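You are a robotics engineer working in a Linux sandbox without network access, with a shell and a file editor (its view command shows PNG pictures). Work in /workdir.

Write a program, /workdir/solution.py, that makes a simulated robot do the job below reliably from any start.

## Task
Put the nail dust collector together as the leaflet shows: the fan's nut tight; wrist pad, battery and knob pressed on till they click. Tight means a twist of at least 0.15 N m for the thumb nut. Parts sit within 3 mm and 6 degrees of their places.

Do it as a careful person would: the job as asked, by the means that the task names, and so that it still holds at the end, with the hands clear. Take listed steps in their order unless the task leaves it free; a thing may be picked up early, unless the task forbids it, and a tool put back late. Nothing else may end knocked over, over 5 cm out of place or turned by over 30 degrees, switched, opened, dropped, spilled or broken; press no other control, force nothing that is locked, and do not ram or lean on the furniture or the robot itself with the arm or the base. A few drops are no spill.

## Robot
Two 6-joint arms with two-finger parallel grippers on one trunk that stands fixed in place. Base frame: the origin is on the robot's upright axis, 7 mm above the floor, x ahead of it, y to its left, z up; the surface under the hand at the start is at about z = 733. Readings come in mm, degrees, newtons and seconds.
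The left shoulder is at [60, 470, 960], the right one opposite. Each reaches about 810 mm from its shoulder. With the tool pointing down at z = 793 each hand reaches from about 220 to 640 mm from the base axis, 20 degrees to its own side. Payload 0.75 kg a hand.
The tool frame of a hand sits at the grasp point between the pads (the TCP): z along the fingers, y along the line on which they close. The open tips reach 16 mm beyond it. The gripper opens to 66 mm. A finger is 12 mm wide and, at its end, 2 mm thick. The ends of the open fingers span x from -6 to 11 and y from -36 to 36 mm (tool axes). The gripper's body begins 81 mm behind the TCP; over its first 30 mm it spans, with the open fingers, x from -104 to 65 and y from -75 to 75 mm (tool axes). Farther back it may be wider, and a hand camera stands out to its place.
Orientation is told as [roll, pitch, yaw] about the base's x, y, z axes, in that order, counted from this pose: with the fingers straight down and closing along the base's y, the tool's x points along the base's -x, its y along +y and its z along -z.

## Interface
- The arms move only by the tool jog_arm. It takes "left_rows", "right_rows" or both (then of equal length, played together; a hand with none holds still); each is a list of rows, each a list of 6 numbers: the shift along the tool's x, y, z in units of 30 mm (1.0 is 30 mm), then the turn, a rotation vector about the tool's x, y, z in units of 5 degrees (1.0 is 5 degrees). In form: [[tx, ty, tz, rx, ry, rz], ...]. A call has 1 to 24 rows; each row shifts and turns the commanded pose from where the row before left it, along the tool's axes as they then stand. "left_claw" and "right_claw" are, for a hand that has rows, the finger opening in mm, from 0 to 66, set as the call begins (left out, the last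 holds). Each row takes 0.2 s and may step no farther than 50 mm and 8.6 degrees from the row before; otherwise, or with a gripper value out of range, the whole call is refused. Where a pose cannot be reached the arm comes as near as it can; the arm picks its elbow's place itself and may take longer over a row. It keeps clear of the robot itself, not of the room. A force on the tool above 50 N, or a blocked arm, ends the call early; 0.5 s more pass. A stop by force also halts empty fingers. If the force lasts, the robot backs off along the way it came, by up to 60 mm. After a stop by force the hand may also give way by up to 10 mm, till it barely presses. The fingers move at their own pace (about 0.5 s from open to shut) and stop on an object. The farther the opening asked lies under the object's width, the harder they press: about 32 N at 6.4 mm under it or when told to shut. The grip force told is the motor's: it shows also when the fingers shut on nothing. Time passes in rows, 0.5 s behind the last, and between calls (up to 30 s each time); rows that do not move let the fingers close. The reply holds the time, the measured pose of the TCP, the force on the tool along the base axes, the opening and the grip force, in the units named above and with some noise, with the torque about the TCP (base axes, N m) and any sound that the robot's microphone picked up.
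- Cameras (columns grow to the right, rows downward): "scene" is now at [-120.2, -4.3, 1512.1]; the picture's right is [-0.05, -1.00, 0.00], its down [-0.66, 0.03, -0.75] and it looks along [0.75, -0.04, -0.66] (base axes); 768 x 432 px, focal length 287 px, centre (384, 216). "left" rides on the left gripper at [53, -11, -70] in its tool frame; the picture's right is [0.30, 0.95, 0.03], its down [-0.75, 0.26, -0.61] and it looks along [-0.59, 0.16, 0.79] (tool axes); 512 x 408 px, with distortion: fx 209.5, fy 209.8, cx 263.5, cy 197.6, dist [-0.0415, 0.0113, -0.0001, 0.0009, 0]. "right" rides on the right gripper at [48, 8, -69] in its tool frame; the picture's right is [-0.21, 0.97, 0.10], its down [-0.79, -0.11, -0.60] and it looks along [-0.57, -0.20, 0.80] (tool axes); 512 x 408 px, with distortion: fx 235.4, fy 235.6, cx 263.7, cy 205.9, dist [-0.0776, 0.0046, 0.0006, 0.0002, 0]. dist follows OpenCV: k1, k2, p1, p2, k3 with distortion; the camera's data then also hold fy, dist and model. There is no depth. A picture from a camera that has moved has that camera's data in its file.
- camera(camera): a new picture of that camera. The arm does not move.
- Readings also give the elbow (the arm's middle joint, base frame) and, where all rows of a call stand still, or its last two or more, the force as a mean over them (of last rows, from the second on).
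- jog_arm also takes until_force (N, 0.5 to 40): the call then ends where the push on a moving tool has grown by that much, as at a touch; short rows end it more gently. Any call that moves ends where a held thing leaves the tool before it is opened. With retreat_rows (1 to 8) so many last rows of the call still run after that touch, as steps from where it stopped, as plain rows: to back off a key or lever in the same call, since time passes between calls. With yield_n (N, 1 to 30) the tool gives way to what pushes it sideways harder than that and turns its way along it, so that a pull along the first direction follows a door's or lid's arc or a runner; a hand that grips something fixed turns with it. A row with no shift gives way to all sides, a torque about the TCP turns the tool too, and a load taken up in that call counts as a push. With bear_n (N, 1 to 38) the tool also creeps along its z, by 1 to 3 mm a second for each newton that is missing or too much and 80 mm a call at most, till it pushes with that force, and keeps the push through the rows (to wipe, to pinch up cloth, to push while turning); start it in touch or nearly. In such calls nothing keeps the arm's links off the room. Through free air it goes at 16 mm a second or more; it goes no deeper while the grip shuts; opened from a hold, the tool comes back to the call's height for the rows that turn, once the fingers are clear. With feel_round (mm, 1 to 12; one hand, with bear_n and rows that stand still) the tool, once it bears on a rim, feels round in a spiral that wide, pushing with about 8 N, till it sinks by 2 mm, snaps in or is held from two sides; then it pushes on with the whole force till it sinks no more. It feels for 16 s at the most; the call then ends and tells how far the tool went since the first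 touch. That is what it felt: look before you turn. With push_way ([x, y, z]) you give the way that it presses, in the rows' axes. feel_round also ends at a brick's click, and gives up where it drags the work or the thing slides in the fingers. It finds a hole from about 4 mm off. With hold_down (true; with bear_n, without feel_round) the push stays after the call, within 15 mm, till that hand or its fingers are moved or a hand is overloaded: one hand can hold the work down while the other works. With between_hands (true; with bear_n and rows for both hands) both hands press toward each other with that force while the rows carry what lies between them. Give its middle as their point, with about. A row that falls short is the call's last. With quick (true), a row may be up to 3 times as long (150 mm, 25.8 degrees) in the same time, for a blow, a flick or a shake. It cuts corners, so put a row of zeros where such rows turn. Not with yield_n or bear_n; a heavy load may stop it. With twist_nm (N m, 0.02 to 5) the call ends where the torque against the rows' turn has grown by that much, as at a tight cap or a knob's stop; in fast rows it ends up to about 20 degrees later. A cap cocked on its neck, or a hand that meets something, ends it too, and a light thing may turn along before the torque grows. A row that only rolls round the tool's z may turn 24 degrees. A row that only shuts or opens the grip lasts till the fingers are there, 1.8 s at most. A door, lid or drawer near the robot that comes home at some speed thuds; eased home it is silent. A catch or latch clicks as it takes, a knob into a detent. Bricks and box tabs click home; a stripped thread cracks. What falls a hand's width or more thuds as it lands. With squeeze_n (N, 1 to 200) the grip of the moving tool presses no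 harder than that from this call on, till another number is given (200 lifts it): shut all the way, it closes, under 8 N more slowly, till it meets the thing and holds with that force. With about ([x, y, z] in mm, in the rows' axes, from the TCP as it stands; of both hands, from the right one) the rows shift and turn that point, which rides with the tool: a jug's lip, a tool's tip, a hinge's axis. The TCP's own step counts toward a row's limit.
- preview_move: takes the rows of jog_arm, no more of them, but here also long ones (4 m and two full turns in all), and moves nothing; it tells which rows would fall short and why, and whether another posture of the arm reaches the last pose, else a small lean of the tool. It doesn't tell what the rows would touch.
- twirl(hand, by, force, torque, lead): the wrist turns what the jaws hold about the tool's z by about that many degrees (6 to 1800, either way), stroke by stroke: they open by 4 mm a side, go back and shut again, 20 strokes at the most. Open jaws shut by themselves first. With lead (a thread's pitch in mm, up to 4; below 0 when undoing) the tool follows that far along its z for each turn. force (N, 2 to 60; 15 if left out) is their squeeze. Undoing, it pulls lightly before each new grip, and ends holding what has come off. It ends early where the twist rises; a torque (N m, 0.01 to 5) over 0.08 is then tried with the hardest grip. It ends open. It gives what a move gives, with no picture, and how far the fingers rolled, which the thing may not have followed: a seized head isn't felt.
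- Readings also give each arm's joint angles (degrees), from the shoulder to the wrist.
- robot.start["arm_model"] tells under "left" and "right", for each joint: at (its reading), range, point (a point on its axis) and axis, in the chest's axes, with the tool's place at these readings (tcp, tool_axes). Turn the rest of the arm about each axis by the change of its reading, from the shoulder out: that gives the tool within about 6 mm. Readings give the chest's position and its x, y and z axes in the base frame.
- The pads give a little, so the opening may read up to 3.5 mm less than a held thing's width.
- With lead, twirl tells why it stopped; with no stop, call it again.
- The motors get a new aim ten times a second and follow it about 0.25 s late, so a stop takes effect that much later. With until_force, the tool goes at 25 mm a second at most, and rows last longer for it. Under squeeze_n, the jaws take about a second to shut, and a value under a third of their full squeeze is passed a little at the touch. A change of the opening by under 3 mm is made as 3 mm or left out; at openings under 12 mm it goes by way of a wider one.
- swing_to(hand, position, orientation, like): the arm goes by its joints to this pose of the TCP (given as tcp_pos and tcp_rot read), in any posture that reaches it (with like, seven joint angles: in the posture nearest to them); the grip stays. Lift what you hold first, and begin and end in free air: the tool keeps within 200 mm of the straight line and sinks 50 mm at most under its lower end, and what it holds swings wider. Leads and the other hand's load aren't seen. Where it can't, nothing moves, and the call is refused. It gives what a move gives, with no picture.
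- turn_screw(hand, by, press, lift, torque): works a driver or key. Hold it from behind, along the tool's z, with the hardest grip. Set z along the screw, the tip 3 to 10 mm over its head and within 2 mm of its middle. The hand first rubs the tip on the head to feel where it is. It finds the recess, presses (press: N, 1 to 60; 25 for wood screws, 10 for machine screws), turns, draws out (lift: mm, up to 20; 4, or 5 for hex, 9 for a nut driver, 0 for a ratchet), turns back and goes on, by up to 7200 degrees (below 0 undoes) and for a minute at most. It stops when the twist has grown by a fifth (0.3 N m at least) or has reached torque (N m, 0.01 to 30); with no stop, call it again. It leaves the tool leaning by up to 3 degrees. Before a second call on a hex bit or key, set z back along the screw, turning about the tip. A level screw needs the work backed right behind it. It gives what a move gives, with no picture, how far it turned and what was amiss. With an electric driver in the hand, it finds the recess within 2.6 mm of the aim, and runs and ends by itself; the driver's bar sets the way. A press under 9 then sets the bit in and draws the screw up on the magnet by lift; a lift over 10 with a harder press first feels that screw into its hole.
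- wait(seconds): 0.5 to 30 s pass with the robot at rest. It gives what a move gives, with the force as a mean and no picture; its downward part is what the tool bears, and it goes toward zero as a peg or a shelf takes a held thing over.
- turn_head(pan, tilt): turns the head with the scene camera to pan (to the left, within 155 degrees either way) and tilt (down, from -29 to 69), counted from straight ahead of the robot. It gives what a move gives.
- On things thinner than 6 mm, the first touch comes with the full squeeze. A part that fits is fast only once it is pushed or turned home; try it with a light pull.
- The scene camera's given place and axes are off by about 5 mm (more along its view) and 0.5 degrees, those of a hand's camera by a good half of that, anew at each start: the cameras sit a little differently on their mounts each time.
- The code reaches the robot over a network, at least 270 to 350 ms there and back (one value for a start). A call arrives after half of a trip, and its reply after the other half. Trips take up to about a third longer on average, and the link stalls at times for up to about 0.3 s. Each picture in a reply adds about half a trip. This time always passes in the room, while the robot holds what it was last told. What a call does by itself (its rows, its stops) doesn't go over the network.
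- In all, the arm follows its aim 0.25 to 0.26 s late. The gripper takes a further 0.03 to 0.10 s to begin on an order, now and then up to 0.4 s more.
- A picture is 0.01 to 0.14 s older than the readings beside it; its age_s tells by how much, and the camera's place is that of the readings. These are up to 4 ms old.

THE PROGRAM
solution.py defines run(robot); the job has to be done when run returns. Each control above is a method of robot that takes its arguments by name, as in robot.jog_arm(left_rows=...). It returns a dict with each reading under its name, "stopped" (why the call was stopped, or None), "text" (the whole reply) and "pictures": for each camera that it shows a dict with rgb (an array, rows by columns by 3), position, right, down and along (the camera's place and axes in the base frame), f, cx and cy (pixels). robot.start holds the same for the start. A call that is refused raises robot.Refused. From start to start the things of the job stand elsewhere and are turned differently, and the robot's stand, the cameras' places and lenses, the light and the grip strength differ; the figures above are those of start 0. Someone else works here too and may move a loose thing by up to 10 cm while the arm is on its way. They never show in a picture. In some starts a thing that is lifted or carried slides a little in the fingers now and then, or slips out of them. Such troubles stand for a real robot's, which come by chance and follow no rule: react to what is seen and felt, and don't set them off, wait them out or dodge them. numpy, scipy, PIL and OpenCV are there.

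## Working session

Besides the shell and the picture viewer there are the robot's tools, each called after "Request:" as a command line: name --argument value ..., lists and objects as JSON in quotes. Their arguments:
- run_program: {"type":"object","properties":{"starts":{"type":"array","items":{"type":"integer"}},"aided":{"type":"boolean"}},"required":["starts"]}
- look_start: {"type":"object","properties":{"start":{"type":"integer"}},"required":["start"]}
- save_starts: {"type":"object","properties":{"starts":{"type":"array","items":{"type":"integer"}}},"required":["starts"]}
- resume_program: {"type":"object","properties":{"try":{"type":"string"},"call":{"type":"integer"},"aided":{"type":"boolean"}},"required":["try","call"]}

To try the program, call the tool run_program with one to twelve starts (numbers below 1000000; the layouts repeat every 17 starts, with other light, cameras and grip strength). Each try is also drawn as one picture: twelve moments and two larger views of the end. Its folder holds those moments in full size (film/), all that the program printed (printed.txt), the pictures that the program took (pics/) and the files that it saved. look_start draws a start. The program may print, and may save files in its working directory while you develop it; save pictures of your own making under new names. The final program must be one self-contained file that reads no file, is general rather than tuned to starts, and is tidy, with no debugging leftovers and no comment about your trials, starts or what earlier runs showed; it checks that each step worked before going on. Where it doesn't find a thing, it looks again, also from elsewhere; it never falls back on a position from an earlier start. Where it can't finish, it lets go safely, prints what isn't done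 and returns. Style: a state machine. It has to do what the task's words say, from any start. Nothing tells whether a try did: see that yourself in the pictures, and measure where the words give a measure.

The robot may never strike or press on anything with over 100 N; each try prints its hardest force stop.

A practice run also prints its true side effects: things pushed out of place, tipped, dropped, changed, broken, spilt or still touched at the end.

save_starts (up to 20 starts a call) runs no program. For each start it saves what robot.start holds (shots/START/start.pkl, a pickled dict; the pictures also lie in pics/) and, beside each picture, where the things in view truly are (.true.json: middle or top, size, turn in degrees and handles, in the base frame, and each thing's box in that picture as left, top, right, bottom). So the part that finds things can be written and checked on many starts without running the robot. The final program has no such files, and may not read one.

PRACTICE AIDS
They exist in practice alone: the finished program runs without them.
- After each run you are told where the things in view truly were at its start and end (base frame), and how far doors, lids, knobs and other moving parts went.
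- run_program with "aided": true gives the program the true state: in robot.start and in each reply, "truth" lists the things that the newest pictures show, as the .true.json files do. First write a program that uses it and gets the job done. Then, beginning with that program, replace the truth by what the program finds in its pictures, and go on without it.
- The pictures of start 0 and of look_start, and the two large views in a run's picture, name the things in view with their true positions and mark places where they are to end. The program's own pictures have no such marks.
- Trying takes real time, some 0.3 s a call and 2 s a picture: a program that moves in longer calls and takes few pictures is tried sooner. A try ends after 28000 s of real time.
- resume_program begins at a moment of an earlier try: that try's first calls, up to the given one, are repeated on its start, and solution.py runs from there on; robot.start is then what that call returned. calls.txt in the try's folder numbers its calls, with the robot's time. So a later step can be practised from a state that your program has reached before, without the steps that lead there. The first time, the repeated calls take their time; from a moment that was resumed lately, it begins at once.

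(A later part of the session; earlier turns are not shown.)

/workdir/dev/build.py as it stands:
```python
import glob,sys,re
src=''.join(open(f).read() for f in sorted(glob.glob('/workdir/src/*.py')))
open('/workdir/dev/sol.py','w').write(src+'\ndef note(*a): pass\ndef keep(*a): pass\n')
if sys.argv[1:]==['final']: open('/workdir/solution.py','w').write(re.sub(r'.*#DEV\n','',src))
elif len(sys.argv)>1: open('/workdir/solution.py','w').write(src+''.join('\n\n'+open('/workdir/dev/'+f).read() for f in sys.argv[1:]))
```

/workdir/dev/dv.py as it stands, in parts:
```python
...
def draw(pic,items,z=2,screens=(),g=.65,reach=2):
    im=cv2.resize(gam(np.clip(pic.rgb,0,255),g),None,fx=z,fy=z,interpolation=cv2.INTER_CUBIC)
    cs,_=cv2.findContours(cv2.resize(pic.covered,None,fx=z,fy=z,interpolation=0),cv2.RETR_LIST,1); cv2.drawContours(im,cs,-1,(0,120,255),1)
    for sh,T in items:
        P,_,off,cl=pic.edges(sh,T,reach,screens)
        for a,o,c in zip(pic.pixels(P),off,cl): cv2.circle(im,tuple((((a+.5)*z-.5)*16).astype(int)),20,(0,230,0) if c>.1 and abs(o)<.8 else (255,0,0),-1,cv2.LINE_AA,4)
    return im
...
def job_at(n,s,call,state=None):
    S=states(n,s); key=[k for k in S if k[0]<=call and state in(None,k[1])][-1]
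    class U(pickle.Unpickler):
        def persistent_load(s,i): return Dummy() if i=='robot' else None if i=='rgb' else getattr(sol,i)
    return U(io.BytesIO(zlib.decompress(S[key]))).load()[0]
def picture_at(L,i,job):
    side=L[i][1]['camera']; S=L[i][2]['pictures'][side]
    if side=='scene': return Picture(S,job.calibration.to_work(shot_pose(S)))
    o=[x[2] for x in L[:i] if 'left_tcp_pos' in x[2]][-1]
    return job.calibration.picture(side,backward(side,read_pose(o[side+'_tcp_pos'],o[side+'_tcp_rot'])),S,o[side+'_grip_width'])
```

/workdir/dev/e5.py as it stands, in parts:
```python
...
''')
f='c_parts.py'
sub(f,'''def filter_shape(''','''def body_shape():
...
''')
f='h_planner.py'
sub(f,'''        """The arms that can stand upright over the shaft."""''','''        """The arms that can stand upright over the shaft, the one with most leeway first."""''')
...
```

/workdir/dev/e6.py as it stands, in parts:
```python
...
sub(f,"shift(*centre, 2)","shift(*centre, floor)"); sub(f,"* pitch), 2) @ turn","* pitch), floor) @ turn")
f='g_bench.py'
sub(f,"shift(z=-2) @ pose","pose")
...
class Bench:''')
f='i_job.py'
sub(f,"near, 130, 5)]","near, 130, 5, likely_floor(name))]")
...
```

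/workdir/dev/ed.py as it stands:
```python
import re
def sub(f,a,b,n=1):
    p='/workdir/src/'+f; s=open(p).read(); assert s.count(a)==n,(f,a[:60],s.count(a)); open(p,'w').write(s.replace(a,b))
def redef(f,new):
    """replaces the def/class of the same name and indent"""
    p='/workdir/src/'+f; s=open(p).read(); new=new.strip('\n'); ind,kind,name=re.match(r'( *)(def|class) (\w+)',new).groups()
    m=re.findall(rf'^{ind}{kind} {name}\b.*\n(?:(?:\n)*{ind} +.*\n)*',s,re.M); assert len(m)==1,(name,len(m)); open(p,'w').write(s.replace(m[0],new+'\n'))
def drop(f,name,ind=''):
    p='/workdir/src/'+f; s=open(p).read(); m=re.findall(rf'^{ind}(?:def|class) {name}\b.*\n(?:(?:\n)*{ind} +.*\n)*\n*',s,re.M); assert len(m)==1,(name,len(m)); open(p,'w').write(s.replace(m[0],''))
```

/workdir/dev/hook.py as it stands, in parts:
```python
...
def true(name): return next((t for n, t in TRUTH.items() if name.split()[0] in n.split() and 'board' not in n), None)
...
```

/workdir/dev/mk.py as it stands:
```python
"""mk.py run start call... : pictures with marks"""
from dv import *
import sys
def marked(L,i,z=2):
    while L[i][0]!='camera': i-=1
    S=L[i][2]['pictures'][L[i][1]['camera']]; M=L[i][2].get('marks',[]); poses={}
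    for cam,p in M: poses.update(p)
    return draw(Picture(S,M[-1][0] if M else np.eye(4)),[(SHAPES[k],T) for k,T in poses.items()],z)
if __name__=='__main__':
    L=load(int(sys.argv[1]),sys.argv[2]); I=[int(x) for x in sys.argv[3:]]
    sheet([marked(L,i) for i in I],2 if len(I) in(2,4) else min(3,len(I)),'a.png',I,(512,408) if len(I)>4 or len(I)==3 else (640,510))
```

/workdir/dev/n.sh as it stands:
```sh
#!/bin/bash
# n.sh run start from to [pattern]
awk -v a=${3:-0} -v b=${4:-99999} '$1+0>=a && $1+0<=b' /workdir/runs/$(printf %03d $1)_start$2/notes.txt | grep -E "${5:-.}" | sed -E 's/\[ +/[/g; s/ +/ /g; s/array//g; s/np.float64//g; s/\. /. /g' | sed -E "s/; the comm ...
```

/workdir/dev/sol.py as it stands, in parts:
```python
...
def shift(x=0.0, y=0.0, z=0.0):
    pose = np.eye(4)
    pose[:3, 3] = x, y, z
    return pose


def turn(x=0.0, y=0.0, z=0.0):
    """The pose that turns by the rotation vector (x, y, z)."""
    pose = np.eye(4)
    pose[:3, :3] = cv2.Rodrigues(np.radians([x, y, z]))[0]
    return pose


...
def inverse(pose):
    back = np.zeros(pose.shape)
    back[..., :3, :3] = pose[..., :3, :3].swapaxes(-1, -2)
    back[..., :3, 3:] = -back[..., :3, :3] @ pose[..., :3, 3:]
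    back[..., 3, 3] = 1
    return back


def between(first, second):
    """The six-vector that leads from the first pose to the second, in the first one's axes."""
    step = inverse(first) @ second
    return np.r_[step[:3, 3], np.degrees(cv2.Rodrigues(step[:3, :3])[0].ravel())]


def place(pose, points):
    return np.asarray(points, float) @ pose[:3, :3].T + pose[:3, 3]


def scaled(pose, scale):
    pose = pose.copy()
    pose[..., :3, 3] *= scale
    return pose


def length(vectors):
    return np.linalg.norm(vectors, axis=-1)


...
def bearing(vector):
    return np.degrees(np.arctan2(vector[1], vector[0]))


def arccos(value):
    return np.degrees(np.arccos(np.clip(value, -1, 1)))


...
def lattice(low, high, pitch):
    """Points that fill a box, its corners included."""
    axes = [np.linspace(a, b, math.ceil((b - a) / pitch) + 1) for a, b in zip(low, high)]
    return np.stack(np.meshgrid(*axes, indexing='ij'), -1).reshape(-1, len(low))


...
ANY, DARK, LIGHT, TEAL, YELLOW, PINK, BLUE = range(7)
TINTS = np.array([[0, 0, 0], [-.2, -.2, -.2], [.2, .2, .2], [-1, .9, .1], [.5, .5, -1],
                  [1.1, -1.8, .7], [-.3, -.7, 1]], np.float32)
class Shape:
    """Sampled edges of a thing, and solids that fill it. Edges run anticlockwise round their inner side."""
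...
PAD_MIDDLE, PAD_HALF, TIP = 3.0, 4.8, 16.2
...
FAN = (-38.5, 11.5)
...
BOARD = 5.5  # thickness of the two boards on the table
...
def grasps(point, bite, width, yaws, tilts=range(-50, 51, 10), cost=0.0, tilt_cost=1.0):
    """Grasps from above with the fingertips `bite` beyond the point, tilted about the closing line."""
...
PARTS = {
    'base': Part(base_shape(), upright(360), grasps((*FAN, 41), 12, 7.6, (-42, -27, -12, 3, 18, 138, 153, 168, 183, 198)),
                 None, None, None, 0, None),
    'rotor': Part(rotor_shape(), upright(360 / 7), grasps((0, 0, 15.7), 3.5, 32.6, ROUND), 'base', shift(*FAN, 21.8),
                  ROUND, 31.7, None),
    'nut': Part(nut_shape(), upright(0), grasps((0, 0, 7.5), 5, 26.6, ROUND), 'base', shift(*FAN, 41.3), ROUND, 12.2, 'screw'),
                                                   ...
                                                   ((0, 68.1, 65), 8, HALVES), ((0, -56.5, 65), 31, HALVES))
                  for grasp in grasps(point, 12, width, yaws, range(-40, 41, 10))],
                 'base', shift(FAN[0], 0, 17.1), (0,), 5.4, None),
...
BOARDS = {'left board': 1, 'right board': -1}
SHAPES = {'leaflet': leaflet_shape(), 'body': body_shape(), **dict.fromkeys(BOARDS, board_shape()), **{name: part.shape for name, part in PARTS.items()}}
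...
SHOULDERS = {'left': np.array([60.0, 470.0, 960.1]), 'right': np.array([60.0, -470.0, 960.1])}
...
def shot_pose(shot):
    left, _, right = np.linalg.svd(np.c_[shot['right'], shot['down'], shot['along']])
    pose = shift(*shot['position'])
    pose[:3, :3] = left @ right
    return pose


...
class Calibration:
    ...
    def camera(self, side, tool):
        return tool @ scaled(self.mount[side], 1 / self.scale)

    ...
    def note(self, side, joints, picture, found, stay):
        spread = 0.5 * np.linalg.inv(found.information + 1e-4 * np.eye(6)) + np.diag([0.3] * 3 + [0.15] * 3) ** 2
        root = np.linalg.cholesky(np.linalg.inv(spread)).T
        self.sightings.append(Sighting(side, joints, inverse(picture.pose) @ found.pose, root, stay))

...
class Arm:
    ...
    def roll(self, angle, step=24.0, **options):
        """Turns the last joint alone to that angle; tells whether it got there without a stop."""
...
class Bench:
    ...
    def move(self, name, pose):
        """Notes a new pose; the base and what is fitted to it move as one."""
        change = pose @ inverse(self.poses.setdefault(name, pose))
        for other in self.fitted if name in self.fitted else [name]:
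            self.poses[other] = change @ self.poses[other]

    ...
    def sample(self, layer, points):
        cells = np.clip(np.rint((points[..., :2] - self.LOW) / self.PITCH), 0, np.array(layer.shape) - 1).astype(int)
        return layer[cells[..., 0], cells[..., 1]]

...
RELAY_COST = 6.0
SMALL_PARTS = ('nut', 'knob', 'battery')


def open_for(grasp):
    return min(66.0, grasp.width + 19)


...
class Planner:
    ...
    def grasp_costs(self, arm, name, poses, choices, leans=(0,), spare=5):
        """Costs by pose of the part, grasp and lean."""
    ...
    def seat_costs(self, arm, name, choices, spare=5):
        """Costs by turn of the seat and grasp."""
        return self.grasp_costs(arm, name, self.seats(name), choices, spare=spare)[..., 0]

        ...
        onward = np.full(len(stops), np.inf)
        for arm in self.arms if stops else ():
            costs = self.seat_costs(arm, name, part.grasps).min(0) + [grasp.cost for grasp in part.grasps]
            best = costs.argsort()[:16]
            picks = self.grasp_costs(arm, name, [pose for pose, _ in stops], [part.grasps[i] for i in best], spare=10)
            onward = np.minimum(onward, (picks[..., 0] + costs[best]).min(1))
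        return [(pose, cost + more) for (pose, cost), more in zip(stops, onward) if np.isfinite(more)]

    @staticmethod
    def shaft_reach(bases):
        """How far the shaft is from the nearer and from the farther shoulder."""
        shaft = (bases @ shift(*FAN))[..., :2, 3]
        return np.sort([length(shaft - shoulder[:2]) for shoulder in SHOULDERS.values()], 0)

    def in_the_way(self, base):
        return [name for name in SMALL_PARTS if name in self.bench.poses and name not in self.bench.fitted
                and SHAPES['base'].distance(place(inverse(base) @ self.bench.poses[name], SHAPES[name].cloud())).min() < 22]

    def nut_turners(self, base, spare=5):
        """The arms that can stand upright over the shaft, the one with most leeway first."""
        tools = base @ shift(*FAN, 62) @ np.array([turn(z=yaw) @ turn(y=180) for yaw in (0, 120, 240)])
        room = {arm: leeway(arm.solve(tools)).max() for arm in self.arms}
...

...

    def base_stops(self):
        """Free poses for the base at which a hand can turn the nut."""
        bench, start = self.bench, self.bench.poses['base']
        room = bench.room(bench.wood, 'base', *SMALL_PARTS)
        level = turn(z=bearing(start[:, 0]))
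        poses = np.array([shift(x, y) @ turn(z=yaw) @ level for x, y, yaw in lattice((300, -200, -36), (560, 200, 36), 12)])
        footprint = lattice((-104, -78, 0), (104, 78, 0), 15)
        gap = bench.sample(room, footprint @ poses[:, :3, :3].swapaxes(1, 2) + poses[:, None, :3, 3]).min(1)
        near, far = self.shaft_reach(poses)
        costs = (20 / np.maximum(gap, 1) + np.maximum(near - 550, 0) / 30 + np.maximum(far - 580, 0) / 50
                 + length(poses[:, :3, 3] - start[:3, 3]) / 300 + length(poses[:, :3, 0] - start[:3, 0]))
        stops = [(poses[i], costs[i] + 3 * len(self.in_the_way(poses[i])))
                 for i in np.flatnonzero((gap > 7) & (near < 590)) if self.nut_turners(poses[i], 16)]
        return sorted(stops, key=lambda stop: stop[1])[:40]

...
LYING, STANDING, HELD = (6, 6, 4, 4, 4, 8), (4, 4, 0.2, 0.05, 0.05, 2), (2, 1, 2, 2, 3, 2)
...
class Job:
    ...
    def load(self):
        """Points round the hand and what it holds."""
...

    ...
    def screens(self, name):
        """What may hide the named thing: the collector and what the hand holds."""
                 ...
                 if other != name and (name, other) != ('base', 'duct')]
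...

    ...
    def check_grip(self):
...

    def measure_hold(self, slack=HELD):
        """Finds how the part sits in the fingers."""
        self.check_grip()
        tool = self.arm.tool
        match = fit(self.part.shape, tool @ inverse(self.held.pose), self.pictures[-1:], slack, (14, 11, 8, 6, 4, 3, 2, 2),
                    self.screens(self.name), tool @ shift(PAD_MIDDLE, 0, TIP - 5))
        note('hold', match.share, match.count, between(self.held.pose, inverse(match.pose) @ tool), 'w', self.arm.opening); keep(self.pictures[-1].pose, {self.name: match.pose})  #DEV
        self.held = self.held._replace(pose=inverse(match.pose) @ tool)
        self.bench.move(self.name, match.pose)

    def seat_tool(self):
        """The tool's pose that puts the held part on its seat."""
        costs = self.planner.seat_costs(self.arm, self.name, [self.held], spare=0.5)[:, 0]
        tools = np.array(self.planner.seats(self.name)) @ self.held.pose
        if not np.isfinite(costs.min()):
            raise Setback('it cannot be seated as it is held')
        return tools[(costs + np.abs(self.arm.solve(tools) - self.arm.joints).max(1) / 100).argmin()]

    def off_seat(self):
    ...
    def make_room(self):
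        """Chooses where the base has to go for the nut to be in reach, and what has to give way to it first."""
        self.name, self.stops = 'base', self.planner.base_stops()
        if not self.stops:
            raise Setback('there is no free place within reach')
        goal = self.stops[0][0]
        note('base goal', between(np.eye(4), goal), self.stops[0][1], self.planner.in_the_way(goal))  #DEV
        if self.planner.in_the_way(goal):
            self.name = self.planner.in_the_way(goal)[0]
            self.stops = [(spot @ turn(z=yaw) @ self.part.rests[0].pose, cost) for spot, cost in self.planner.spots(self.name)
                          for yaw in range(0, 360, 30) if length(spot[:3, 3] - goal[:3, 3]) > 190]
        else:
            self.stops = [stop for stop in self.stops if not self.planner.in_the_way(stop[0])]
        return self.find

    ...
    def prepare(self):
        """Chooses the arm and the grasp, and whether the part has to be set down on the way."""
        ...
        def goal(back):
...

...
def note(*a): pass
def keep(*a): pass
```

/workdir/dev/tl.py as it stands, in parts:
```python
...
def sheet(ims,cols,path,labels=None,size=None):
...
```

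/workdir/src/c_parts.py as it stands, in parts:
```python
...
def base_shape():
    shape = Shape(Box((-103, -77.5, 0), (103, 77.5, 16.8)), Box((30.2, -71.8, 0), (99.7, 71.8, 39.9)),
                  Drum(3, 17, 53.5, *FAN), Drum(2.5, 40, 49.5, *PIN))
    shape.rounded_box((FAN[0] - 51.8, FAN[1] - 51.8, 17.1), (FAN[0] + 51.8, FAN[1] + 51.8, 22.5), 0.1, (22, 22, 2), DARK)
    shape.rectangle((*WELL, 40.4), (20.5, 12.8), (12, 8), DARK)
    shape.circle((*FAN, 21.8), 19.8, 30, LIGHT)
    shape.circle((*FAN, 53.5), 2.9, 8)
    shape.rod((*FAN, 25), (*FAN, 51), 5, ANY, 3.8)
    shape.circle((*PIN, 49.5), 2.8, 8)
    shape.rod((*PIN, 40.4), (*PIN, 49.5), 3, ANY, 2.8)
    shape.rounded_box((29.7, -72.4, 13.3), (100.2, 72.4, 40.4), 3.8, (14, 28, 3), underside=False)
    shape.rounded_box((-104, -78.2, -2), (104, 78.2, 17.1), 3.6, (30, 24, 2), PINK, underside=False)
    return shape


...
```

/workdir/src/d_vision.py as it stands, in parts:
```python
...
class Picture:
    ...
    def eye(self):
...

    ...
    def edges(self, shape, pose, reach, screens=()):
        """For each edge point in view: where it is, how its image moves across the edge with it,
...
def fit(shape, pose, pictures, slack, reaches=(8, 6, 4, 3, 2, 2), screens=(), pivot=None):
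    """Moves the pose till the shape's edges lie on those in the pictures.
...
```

```bash
cd /workdir/dev; W=130 ./n.sh 17 3 55 175 | grep -v "moved [01]" | tail -50 | head -36; echo; W=130 ./n.sh 17 7 185 215 | grep -v "moved [01]"; echo;  W=130 ./n.sh 17 10 215 325 | grep -v "moved [01]" | head -60
```

```text
100 == insert nut right
103 hold 0.72 50 [-0.2 -0.1 0.5 -0.2 -0.2 -0.1] w 24.80
103 track base 0.72 0.73 141 all 0.59 371 [0.6 0.3 0.1 0 0 0 ]
111 settled 7 [-0.5 -0.4 -1.8 -0.1 0.3 -3.8]
112 down [-0.4 -0.7 9.4 -0.8 0.4 -3.7] (T([-38.5, 10.9, 56.6]), -118.0, 0)
113 sink [1.9 1.9 4.9 0.2 0.3 -1. ] [-6.8 -6.6 16. ] (T([-38.4, 12. , 55.6]), -115.0, 0)
114 sink [3. 2.9 3.1 0.4 0.1 -0.7] [-5.4 -8.5 16.7] (T([-38.4, 12. , 55.6]), -115.0, 0)
116 hold 0.73 51 [2.3 0.3 4.8 -0.1 0.6 -0.1] w 24.50
116 in [-0.1 0.4 6.8 0.1 0.6 -0.8] (T([-38.4, 12. , 55.6]), -115.0, 0)
118 == check nut right
120 track base 0.77 0.77 199 all 0.79 199 [0.4 0.6 -0.1 0 0 0.3]
120 check 0.85 75 [0.3 0.3 6.7 0.3 -0.4 0 ] (T([-38.4, 12. , 55.6]), -115.0, 0)
120 == tighten nut right
122 track base 0.65 0.67 143 all 0.67 142 [-0.1 -0.2 0.2 0 0 -0.2]
122 nut at 0.70 [-0.3 0 7.1]
128 settled 6 [-0.3 0 -1.2 0.9 -1.1 0.1]
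130 roll 165 {'twist_nm': 0.1} 164.40 [-17. -8. 3.] 24.80 
130 [-2.7 2.9 2.1] (T([-38.3, 11.6, 54.6]), -81.0, 0) 5.00
133 track base 0.48 0.49 117 all 0.49 117 [-1.3 -1.7 0 0 0 0.8]
133 recognise base 0.38 167 319 [447.5 -120.3 -0.2 0 0.1 4.8] moved 2.18
133 SETBACK the collector is not where it was
133 == recover nut right
136 == choose nut right
139 follow [0.79, 0.79, 0.52, 0.44] [-5.1 2.1 0.2 0 -0.1 0.8]
139 == check nut right
141 track base 0.83 0.83 236 all 0.83 236 [-1.3 -1.8 0 0 0 1.2]
141 check 0.80 74 [0.6 -0.1 5. -0.2 0.1 0 ] (T([-38.3, 11.6, 54.6]), -81.0, 0)
141 == tighten nut right
143 track base 0.67 0.67 149 all 0.67 149 [-0.2 0.1 0.1 0 0 0 ]
143 nut at 0.77 [0.1 0 6.9]
150 settled 7 [1.1 0.1 0.4 0.9 -0.6 0.1]
152 roll 165 {'twist_nm': 0.1} 164.28 [-16. -7. 3.] 23.10 
152 [0.7 0.7 0.3] (T([-39.2, 11.4, 52.5]), -58.0, 0) 6.00
155 track base 0.46 0.47 147 all 0.46 147 [-16.1 -0.5 0.1 0 0 -0.2]
155 SETBACK the collector is not where it was
155 == recover nut right

186 track base 0.91 0.91 140 all 0.91 140 [0.1 0.2 -0.1 0 0 0 ]
186 nut at 0.79 [-0.3 -0.1 0.4]
187 settled 1 [0.4 0.1 -0.1 0.2 0.3 0.4]
189 strained [2.4 3.4 14. ] [1.5 0.4 0.4]
190 roll -115.55 {'twist_nm': 0.26} -150.34 [-12. 5. -25.] 24.80 stopped in row 8 (right hand): the torque grew by the amount aske
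192 [1.3 0 0.8] (T([-38.7, 11.8, 47.6]), 137.0, 0) 104.00
194 == check nut right
196 track base 0.91 0.91 203 all 0.92 203 [0 -0.5 0 0 0 0.4]
196 check 0.88 76 [0.2 -0.2 -0.3 -0.7 -1. 0 ] (T([-38.7, 11.8, 47.6]), 137.0, 0)
196 == choose nut right
199 follow [0.9, 0.91, 0.32, 0.6] [-2. 5.6 -0.1 -0.1 -0.1 0.4]
199 == find duct right
201 recognise duct 0.94 374 392 [496.5 343.4 5.6 -0.2 0 140.2] moved 8.71
203 track duct 0.98 0.98 345 all 0.96 718 [0 -0.1 0.1 -0.3 0 -0.1]
203 == prepare duct left
203 plan 4.94 left tilt 30.00 lean 7 at [-0.5 68.1 70.9]
203 == pick duct left
206 track duct 0.83 0.83 219 all 0.90 939 [-0.2 -0.1 -0.5 -0.1 0.2 0 ]
206 miss [-9.3 -0.7 -22.9 0.1 0 -0.5]
211 settled 5 [0.4 -1.3 -0.6 -1. 0.7 -0.7]
212 track duct 0.75 0.75 167 all 0.82 732 [0.1 0.2 0.3 0.1 0 0.1]
212 miss [-0.4 -0.1 1.5 1.3 -0.2 0.1]
215 hold 0.32 164 [2.1 -0.2 0.9 -2.3 4. 0.1] w 7.00
215 {'name': 'white fan duct', 'centre': [492.0, 326.0, 828.0], 'size': [117.0, 139.0, 74.0], 'yaw': 137.0, 'tilt': 7, 'foot_top_z
215 == align duct left
215 SETBACK it cannot be seated as it is held
215 == recover duct left

220 settled 7 [-0.3 -0.1 -0.2 0.3 0.5 0.2]
222 roll 165 {'twist_nm': 0.1} 164.20 [13. -5. 0.] 23.70 
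222 [-0.7 2.5 1.5] (T([-38.4, 11.6, 53.8]), 177.0, 0) 86.00
225 track base 0.89 0.89 131 all 0.91 132 [-1.3 -0.2 0.2 0 0 -0.5]
225 nut at 0.76 [-0.2 0.1 6.5]
227 settled 2 [0 0 1.3 -0.1 0.8 0 ]
229 roll 165 {'twist_nm': 0.1} 164.14 [0 3. 4.] 23.90 
229 [-0.4 0.2 0.2] (T([-38.4, 11.6, 52.8]), -141.0, 0) 86.00
232 track base 0.57 0.62 144 all 0.71 144 [-0.1 1.8 0.3 0 0 -1.1]
232 nut at 0.69 [-0.3 -1. 5.9]
238 settled 6 [0.6 0 1.1 -0.1 1.5 -0.2]
240 roll 165 {'twist_nm': 0.1} 164.27 [-10 10 1.] 23.70 
240 [-1.7 1.9 0.7] (T([-38.7, 11.9, 51.7]), -94.0, 0) 85.00
243 track base 0.85 0.85 134 all 0.90 135 [-2.3 2.1 -0.3 0 0 -0.4]
243 nut at 0.77 [0.1 0.1 4.1]
252 settled 9 [-0.5 -0.3 -0.6 -0.7 2.2 -0.4]
254 roll 165 {'twist_nm': 0.1} 164.21 [2. 11. 1.] 23.70 
254 [-1.5 1.3 1.6] (T([-38. , 12.3, 50.7]), -47.0, 0) 84.00
257 track base 0.93 0.93 135 all 0.94 134 [1.3 -0.2 0.1 0 0 -0.8]
257 nut at 0.77 [-0.1 0 3.6]
258 settled 1 [-0.1 -0.2 0.5 0 0.1 -0.1]
260 roll 165 {'twist_nm': 0.1} 164.67 [4. 4. 2.] 23.70 
260 [-2.6 2.7 2.7] (T([-39.2, 11.5, 49.7]), -1.0, 0) 83.00
263 track base 0.97 0.97 136 all 0.96 136 [-2.8 1.4 -0.1 0 0 -0.7]
263 nut at 0.74 [-0.1 0.1 2.3]
266 settled 3 [0.1 0 -1.1 -0.3 0.6 0.3]
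268 roll 165 {'twist_nm': 0.1} 33.47 [-19. -21. -2.] 23.80 stopped in row 15 (right hand): the torque grew by the amount asked
269 [-0.3 2. 2.9] (T([-38.6, 12. , 48.7]), 176.0, 0) 82.00
272 track base 0.82 0.82 142 all 0.89 142 [-4. 2.5 -0.4 0 0 -1.6]
272 nut at 0.76 [-0.1 -0.1 1.6]
276 settled 4 [-0.7 -0.1 0.5 0.2 0.6 0.4]
278 strained [1.3 0.2 12.4] [-0.5 0 -0.5]
279 roll -116.00 {'twist_nm': 0.26} -116.66 [13. -8. 6.] 25.30 
280 [-0.1 -0.9 -0.6] (T([-38.6, 12. , 48.7]), 131.0, 0) 82.00
283 track base 0.89 0.89 141 all 0.94 140 [-0.5 0.2 0.3 0 0 0 ]
283 nut at 0.85 [-0.2 0 1.8]
288 settled 5 [0.4 0.6 -1.5 0.3 0.3 0.1]
290 roll 165 {'twist_nm': 0.1} 164.94 [-2. -13. 2.] 25.30 
290 [0.3 -0.5 1. ] (T([-38.8, 11.3, 49.7]), 167.0, 1) 81.00
293 track base 0.94 0.94 142 all 0.96 142 [0 1.1 0.1 0 0 -0.3]
293 nut at 0.76 [-0.1 -0.3 1. ]
297 settled 4 [-0.5 -0.2 1.5 0 1.1 -0.1]
299 roll 165 {'twist_nm': 0.1} -114.64 [-8. -13. -13.] 25.10 stopped in row 5 (right hand): the torque grew by the amount asked
300 [1.1 -1. -1.2] (T([-38.4, 11. , 47.7]), 133.0, 0) 82.00
303 track base 0.96 0.96 138 all 0.96 138 [0.3 -0.6 -0.1 0 0 -0.1]
303 nut at 0.76 [-0.1 -0.1 0.6]
305 settled 2 [-0.7 -0.5 -0.6 0 0.7 0.1]
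307 strained [4.8 3.4 14.6] [-0.7 0.4 0.6]
308 roll -115.15 {'twist_nm': 0.26} -136.31 [7. -15. -12.] 23.80 stopped in row 15 (right hand): the torque grew by the amount ask
310 [-1.8 -1.5 1.6] (T([-38.4, 11. , 47.7]), 122.0, 0) 82.00
312 == check nut right
314 track base 0.90 0.90 216 all 0.92 216 [-0.6 0.5 0 0 0 0.7]
314 check 0.84 74 [-0.3 0.1 0.6 -0.6 -0.9 0 ] (T([-38.4, 11. , 47.7]), 122.0, 0)
314 == choose nut right
316 follow [0.82, 0.82, 0.5, 0.36] [0.9 7.3 0 0 0 0.7]
316 == find duct right
318 recognise duct 0.90 353 364 [571.3 339.7 5.9 -2. 5. 133.3] moved 9.49
320 track duct 0.84 0.84 379 all 0.84 730 [-1.4 -0.6 0.2 -0.4 0.9 -0.1]
320 == prepare duct left
320 relay inf inf 0
```

```bash
cd /workdir/dev; python - <<'E'
from mk import *
L=load(17,3);M=load(17,7);N=load(17,10)
sheet([marked(L,122),marked(L,133),marked(M,215),marked(N,320)],2,'a.png',None,(700,560))
E
```

```text
(no output)
```

View /workdir/pics/a.png

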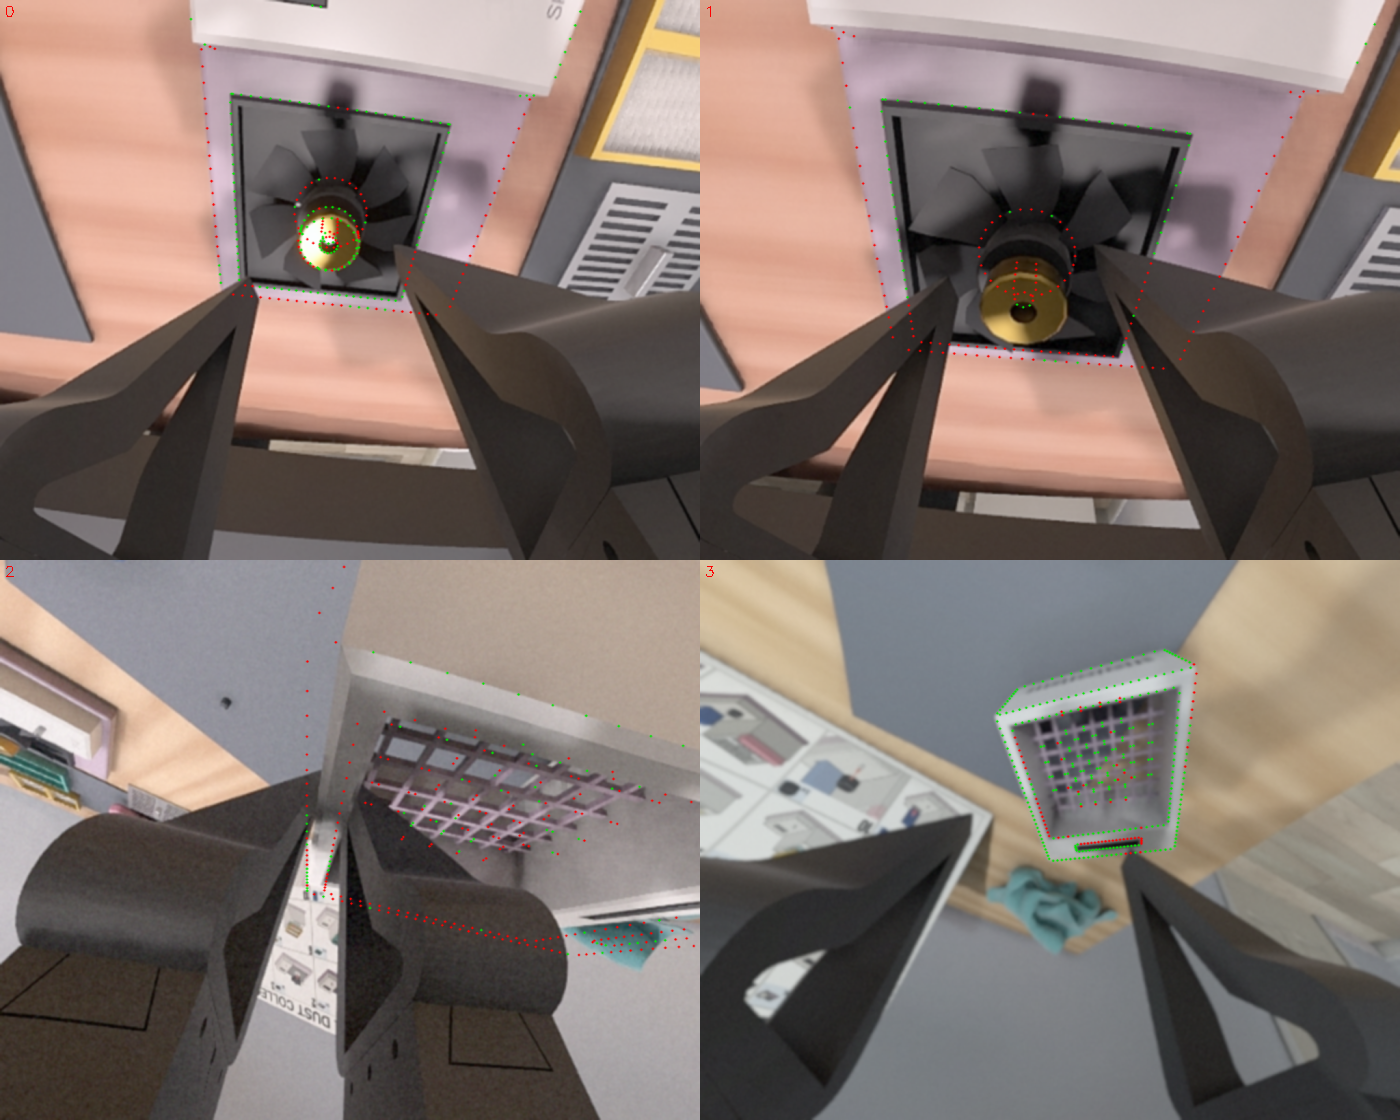

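```bash
cd /workdir/dev; cat > tint.py <<'E'
from dv import *
import glob
sh=SHAPES['base']; rim=Shape(*sh.solids); rim.samples=sh.samples[sh.samples[:,6]==PINK].copy()
opts=[[1.1,-1.8,.7],[.6,-1.6,1],[.3,-1.3,1],[0,-1,1],[-.3,-.7,1]]
for d in ['009_start21','009_start22','009_start26','009_start29','009_start33','009_start35','017_start3','017_start7','017_start10']:
    L=pickle.load(open(f'/workdir/runs/{d}/log.pkl','rb')); res=[]
    for i,(n,k,o) in enumerate(L[:70]):
        for cam,p in o.get('marks',[])[:1]:
            if 'base' in p and k['camera']!='scene':
                pic=Picture(o['pictures'][k['camera']],cam); r=[]
                for t in opts:
                    TINTS[PINK]=t; P,_,off,cl=pic.edges(rim,p['base'],2); r.append(np.mean((abs(off)<.8)&(cl>.1)))
                res.append(r)
    print(d,len(res),np.mean(res,0) if res else '')
E
python tint.py
```

```text
Traceback (most recent call last):
  File "/workdir/dev/tint.py", line 6, in <module>
    L=pickle.load(open(f'/workdir/runs/{d}/log.pkl','rb')); res=[]
                  ~~~~^^^^^^^^^^^^^^^^^^^^^^^^^^^^^^^^^^^
FileNotFoundError: [Errno 2] No such file or directory: '/workdir/runs/009_start21/log.pkl'
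```

```bash
cd /workdir/dev; ls ../runs/009_start21; sed -i "s/'009_start21','009_start22','009_start26','009_start29','009_start33','009_start35',//" tint.py; python tint.py; python - <<'E'
from dv import *
import json
# colours of rim and wood in the start pictures
for s in range(20):
    S=pickle.load(open(f'/workdir/shots/{s}/start.pkl','rb'))
    out=[]
    for cam in('scene','left','right'):
        T=json.load(open(glob.glob(f'/workdir/shots/{s}/pics/*{cam}.true.json')[0])); T=T if isinstance(T,list) else T['things']
        b=[t for t in T if 'base' in t['name']]
        if not b: continue
        b=b[0]; sc=b['size'][0]/208; pose=shift(*b['centre'][:2],b['foot_top_z'][0])@turn(z=b['yaw'])
        c=S['pictures'][cam]; pic=Picture(c,scaled(inverse(pose)@shot_pose(c),1/sc))
        sh=SHAPES['base']; m=fit(sh,np.eye(4),[pic],(30,30,10,3,3,6),(14,10,8,6,4,3,2,2))
        if m.share<.55: continue
        rim=Shape(*sh.solids); rim.samples=sh.samples[sh.samples[:,6]==PINK].copy(); r=[]
        for t in [[.6,-1.6,1],[.3,-1.3,1],[0,-1,1],[-.3,-.7,1],[1.1,-1.8,.7]]:
            TINTS[PINK]=t; P,_,off,cl=pic.edges(rim,m.pose,2); r.append(np.mean((abs(off)<.8)&(cl>.1)))
        out.append((cam,np.array(r)))
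    print(s,*[f'{c} {r}' for c,r in out])
E
```

```text
film
film.png
pics
printed.txt
solution.py
017_start3 13 [0.07 0.62 0.63 0.63 0.63]
017_start7 12 [0.68 0.7  0.73 0.75 0.75]
017_start10 13 [0.58 0.59 0.59 0.59 0.58]
0 scene [0.55 0.59 0.6  0.6  0.36]
1 scene [0.67 0.67 0.65 0.63 0.67]
2 scene [0.58 0.58 0.62 0.62 0.27] right [0.59 0.59 0.59 0.59 0.37]
3 scene [0.71 0.79 0.91 0.94 0.15] left [0.81 0.81 0.81 0.81 0.08] right [0.58 0.59 0.67 0.67 0.16]
4 scene [0.96 0.96 0.96 0.96 0.96] left [0.76 0.81 0.81 0.81 0.68]
5 scene [0.96 0.96 0.96 0.96 0.96] left [0.9 0.9 0.8 0.6 0.9] right [0.37 0.37 0.37 0.37 0.36]
6 scene [0.23 0.23 0.23 0.23 0.23] left [0.04 0.04 0.04 0.04 0.04] right [0.5  0.57 0.58 0.58 0.46]
7 scene [0.94 0.94 0.94 0.94 0.94] left [0.78 0.85 0.85 0.85 0.75] right [0.8 0.8 0.8 0.8 0.8]
8 scene [0.62 0.62 0.62 0.62 0.57] right [0.74 0.74 0.74 0.74 0.72]
9 scene [0.78 0.78 0.78 0.78 0.7 ] left [0.37 0.35 0.33 0.33 0.33] right [0.47 0.47 0.56 0.65 0.29]
10 scene [0.86 0.86 0.86 0.86 0.68]
11 scene [0.62 0.69 0.69 0.69 0.48] right [0.77 0.76 0.73 0.7  0.65]
12 scene [0.88 0.88 0.88 0.88 0.88] right [0.51 0.51 0.51 0.51 0.51]
13 scene [0.64 0.6  0.61 0.61 0.55]
14 scene [0.54 0.54 0.54 0.54 0.54] left [0.04 0.04 0.04 0.04 0.04]
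15 scene [0.69 0.69 0.69 0.69 0.48] left [0.46 0.46 0.46 0.46 0.46] right [0.85 0.85 0.85 0.85 0.7 ]
16 scene [0.83 0.83 0.83 0.83 0.82]
17 scene [0.52 0.64 0.64 0.64 0.45]
18 scene [0.76 0.76 0.76 0.76 0.75]
19 scene [0.58 0.58 0.58 0.58 0.54] left [0.32 0.32 0.32 0.32 0.32] right [0.71 0.71 0.71 0.71 0.73]
```

```bash
cd /workdir/dev; python - <<'E'
from ed import *
sub('c_parts.py','(30, 24, 2), PINK, underside','(30, 24, 2), BLUE, underside')
E
python build.py; cat lay.py | head -60; ls ../pics | head -50
```

```text
from vis0 import *
import json,sys
def things(s):
    out={}
    for f in sorted(glob.glob(f'/workdir/shots/{s}/pics/*.true.json')):
        t=json.load(open(f)); t=t.get('things',t) if isinstance(t,dict) else t
        for x in t: out[x['name']]=x
    return out
def top(T,k=.3):
    im=np.full((int(800*k),int(1340*k),3),255,np.uint8); f=lambda p:(int((670-p[1])*k),int((1000-p[0])*k))
    for s in (-1,1): cv2.circle(im,f((60,470*s)),int(585*k),(200,200,255),1)
    col=dict(base=(200,0,200),duct=(120,120,120),teal=(0,170,150),yellow=(220,180,0),grille=(60,60,60),nut=(255,120,0),knob=(0,0,0),rotor=(0,0,0),pad=(255,100,150),battery=(0,0,255))
    for n,t in T.items():
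        kk=key(n); c=np.array(t.get('centre',t.get('top'))); sz=np.array(t['size']); R=Rz(t.get('yaw',0))[:2,:2]
        if kk in('rotor','nut','knob'): cv2.circle(im,f(c),int(sz[0]/2*k),col[kk],1 if kk=='rotor' else -1); continue
        if kk=='battery': sz=[38,67]
        P=[f(c[:2]+R@[a*sz[0]/2,b*sz[1]/2]) for a,b in((-1,-1),(1,-1),(1,1),(-1,1))]
        cv2.polylines(im,[np.array(P)],True,col.get(kk,(170,200,170)),1)
        if kk=='base': cv2.circle(im,f(c[:2]+R@[-38.5,11.5]),3,col[kk],-1); cv2.circle(im,f(c[:2]+R@[65,34]),3,(0,0,255),1)
    return im
if __name__=='__main__':
    T=things(0); print([ (n,t) for n,t in T.items() if not key(n)])
    sheet([top(things(s)) for s in range(20)],4,'a.png')
a.png
b.png
ov0.png
ov12.png
ov18.png
ov6.png
```

```bash
cd /workdir/dev; python - <<'E'
from ed import *
drop('h_planner.py','spots','    ')
drop('h_planner.py','shaft_reach','    ')
sub('h_planner.py','    @staticmethod\n','')
redef('h_planner.py','''
    def margins(self, name, poses, room):
        """For each pose, how much of the surface is free round the part."""
        cloud = place(poses[0], SHAPES[name].cloud())
        corners = cloud[cv2.convexHull(cloud[:, :2].astype(np.float32), returnPoints=False)[:, 0]]
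        rim = np.vstack(np.linspace(corners, np.roll(corners, 1, 0), 48 // len(corners), endpoint=False))
        points = place(inverse(poses[0]), np.vstack([rim, (rim[::3] + rim.mean(0)) / 2]))
        return self.bench.sample(room, points @ poses[:, :3, :3].swapaxes(1, 2) + poses[:, None, :3, 3]).min(1)

    def free_stops(self, name):
        """Free poses for the part on the table or a board, in easy reach of one arm or of both, each with a cost."""
        bench, stops = self.bench, []
        surfaces = [(bench.room(bench.wood, name), 0, 0), (bench.room(bench.slate, name), BOARD, 1.5)]
        spots = np.array([shift(x, y) for x, y in lattice((240, -480), (660, 480), 15)])
        for rest, yaw, (room, height, cost) in itertools.product(PARTS[name].rests, range(0, 360, 20), surfaces):
            poses = spots @ shift(z=height) @ turn(z=yaw) @ rest.pose
            margins = self.margins(name, poses, room)
            poses, costs = poses[margins > 7], cost + 20 / margins[margins > 7]
            for handy in HANDY_PLACES if len(poses) else ():
                best = (costs + length(poses[:, :2, 3] - handy) / 80).argmin()
                stops.append((poses[best], costs[best]))
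        return stops

    def relay_stops(self, name):
        """Poses on the table from which the part can be taken straight to its seat."""
        part, stops = PARTS[name], self.free_stops(name)
        onward = np.full(len(stops), np.inf)
        for arm in self.arms if stops else ():
            costs = self.seat_costs(arm, name, part.grasps).min(0) + [grasp.cost for grasp in part.grasps]
            best = costs.argsort()[:16]
            picks = self.grasp_costs(arm, name, [pose for pose, _ in stops], [part.grasps[i] for i in best], spare=10)
            onward = np.minimum(onward, (picks[..., 0] + costs[best]).min(1))
        return [(pose, cost + more + RELAY_COST) for (pose, cost), more in zip(stops, onward) if np.isfinite(more)]
''')
redef('h_planner.py','''
    def base_stops(self):
        """Free poses for the base at which a hand can turn the nut, the best first."""
        bench, start = self.bench, self.bench.poses['base']
        turns = np.array([turn(z=bearing(start[:, 0]) + yaw) for yaw in range(-90, 91, 10)])
        poses = np.vstack([shift(x, y) @ turns for x, y in lattice((300, -200), (560, 200), 12)])
        margins = self.margins('base', poses, bench.room(bench.wood, 'base', *SMALL_PARTS))
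        costs = (20 / np.maximum(margins, 1) + remoteness(poses) + length(poses[:, :3, 3] - start[:3, 3]) / 500
                 + length(poses[:, :3, 0] - start[:3, 0]) / 2)
        stops = [(poses[i], costs[i] + 3 * len(self.in_the_way(poses[i])))
                 for i in np.argsort(np.where(margins > 7, costs, np.inf))[:300] if margins[i] > 7 and self.nut_turners(poses[i], 16)]
        return sorted(stops, key=lambda stop: stop[1])[:60]
''')
sub('h_planner.py','''def open_for(''','''def remoteness(bases):
    """The cost of working on a base at these poses."""
    near, far = np.sort([length((bases @ shift(*FAN))[..., :2, 3] - shoulder[:2]) for shoulder in SHOULDERS.values()], 0)
    return np.maximum(near - 550, 0) / 30 + np.maximum(far - 580, 0) / 40


def open_for(''')
sub('h_planner.py',"SMALL_PARTS = ('nut', 'knob', 'battery')\n","SMALL_PARTS = ('nut', 'knob', 'battery')\nHANDY_PLACES = ((300, 0), (350, 150), (350, -150), (420, 400), (420, -400), (560, 250), (560, -250))\n")
sub('c_parts.py','grasps(point, 12, width, yaws, range(-40, 41, 10))','grasps(point, 12, width, yaws)')
redef('g_bench.py','''
    def footprint(self, name, shadow=False):
        """The cells that the thing covers; with shadow, also those that it hides from the scene camera."""
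        points, eye = place(self.poses[name], SHAPES[name].cloud()), self.overview.eye
        if shadow:
            points = np.vstack([points, eye + (points - eye) * (eye[2] / (eye[2] - points[:, 2:]))])
        hull = cv2.convexHull(np.rint((points[:, :2] - self.LOW) / self.PITCH).astype(np.int32)[:, ::-1].copy())
        return cv2.polylines(cv2.fillConvexPoly(np.zeros_like(self.wood), hull, 1), [hull], True, 1, 6 if shadow else 2)

    def room(self, height, *lifted):
        """For each cell, how far the table (or, at their height, the boards) is free round it once those things are lifted."""
        free = self.wood | self.slate
        for name in sorted(self.poses.keys() - BOARDS.keys(), key=lambda name: name not in lifted):
            free[self.footprint(name, name in lifted) > 0] = name in lifted
        free &= np.any([self.footprint(name) for name in BOARDS], 0) == (height > 0)
        return cv2.distanceTransform(np.pad(free & self.table, 1), cv2.DIST_L2, 5)[1:-1, 1:-1] * self.PITCH
''')
sub('h_planner.py',"[(bench.room(bench.wood, name), 0, 0), (bench.room(bench.slate, name), BOARD, 1.5)]","[(bench.room(height, name), height, cost) for height, cost in ((0, 0), (BOARD, 1.5))]")
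sub('h_planner.py',"bench.room(bench.wood, 'base'","bench.room(0, 'base'")
sub('i_job.py','''            self.stops = [(spot @ turn(z=yaw) @ self.part.rests[0].pose, cost) for spot, cost in self.planner.spots(self.name)
                          for yaw in range(0, 360, 30) if length(spot[:3, 3] - goal[:3, 3]) > 190]''','''            self.stops = [stop for stop in self.planner.free_stops(self.name) if length(stop[0][:3, 3] - goal[:3, 3]) > 190]''')
redef('i_job.py','''
    def measure_hold(self, slack=HELD):
        """Finds how the part sits in the fingers."""
        self.check_grip()
        pose, pinch = self.arm.tool @ inverse(self.held.pose), self.arm.tool @ shift(PAD_MIDDLE, 0, TIP - 5)
        best = None
        for lean, swing in sorted(itertools.product((0, -6, 6, -12, 12), (0, -6, 6, -15, 15, -28, 28)), key=length):
            match = fit(self.part.shape, pinch @ turn(lean, swing) @ inverse(pinch) @ pose, self.pictures[-1:], slack,
                        (20, 14, 11, 8, 6, 4, 3, 2, 2), self.screens(self.name), pinch)
            if not best or match.share > best.share + 0.05:
                best = match
            if best.share > 0.62:
                break
            slack = (5, 2, 5, 4, 4, 5)
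        note('hold', lean, swing, best.share, best.count, between(self.held.pose, inverse(best.pose) @ self.arm.tool), 'w', self.arm.opening); keep(self.pictures[-1].pose, {self.name: best.pose})  #DEV
        self.held = self.held._replace(pose=inverse(best.pose) @ self.arm.tool)
        self.bench.move(self.name, best.pose)
''')
E
python build.py; cat > r1.py <<'E'
from dv import *
import sol,time
sol.note=print
L=load(17,7); j=job_at(17,7,215,'align'); j.pictures=[picture_at(L,215,j)]
j.measure_hold((3,3,3,5,5,5)); print(between(np.eye(4),j.bench.poses['duct']), arccos(j.bench.poses['duct'][2,2]))
a=draw(j.pictures[0],[(SHAPES['duct'],j.bench.poses['duct'])])
L=load(17,10); j=job_at(17,10,320,'prepare'); t=time.time(); j.prepare(); print(time.time()-t)
st=j.planner.base_stops(); print(remoteness(j.bench.poses['base']),between(np.eye(4),st[0][0]),st[0][1],time.time()-t)
def plan(b,*lift):
    im=np.dstack([np.clip(b.room(0,*lift)*3,0,255),np.clip(b.room(5,*lift)*3,0,255),b.table*60]).astype(np.uint8)
    return cv2.resize(im[::-1,::-1],None,fx=3,fy=3,interpolation=0)
sheet([a,plan(j.bench,'duct'),draw(picture_at(L,316,j),[(SHAPES[k],p) for k,p in j.bench.poses.items()])[180:640,300:1200]],3,'a.png',None,(640,400))
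E
python r1.py
```

```text
hold 0.2865853658536585 164 [ 1.36  0.41  1.03 -2.48  2.08 -0.28] w 7.0
[505.07 331.98  52.38  -5.62   7.66 138.23] 7.356267397529436Traceback (most recent call last):
  File "<stdin>", line 5, in <module>
  File "/workdir/dev/ed.py", line 7, in redef
    m=re.findall(rf'^{ind}{kind} {name}\b.*\n(?:(?:\n)*{ind} +.*\n)*',s,re.M); assert len(m)==1,(name,len(m)); open(p,'w').write(s.replace(m[0],new+'\n'))
                                                                                      ^^^^^^^^^
AssertionError: ('margins', 0)
Traceback (most recent call last):
  File "/workdir/dev/r1.py", line 7, in <module>
    L=load(17,10); j=job_at(17,10,320,'prepare'); t=time.time(); j.prepare(); print(time.time()-t)
                                                                 ~~~~~~~~~^^
  File "/workdir/dev/sol.py", line 1464, in prepare
    stops = self.planner.relay_stops(self.name)
  File "/workdir/dev/sol.py", line 1127, in relay_stops
    stops = [(spot @ turn(z=yaw) @ rest.pose, cost + RELAY_COST) for spot, cost in self.spots(name)
                                                                                   ^^^^^^^^^^
AttributeError: 'Planner' object has no attribute 'spots'. Did you mean: 'seats'?
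```

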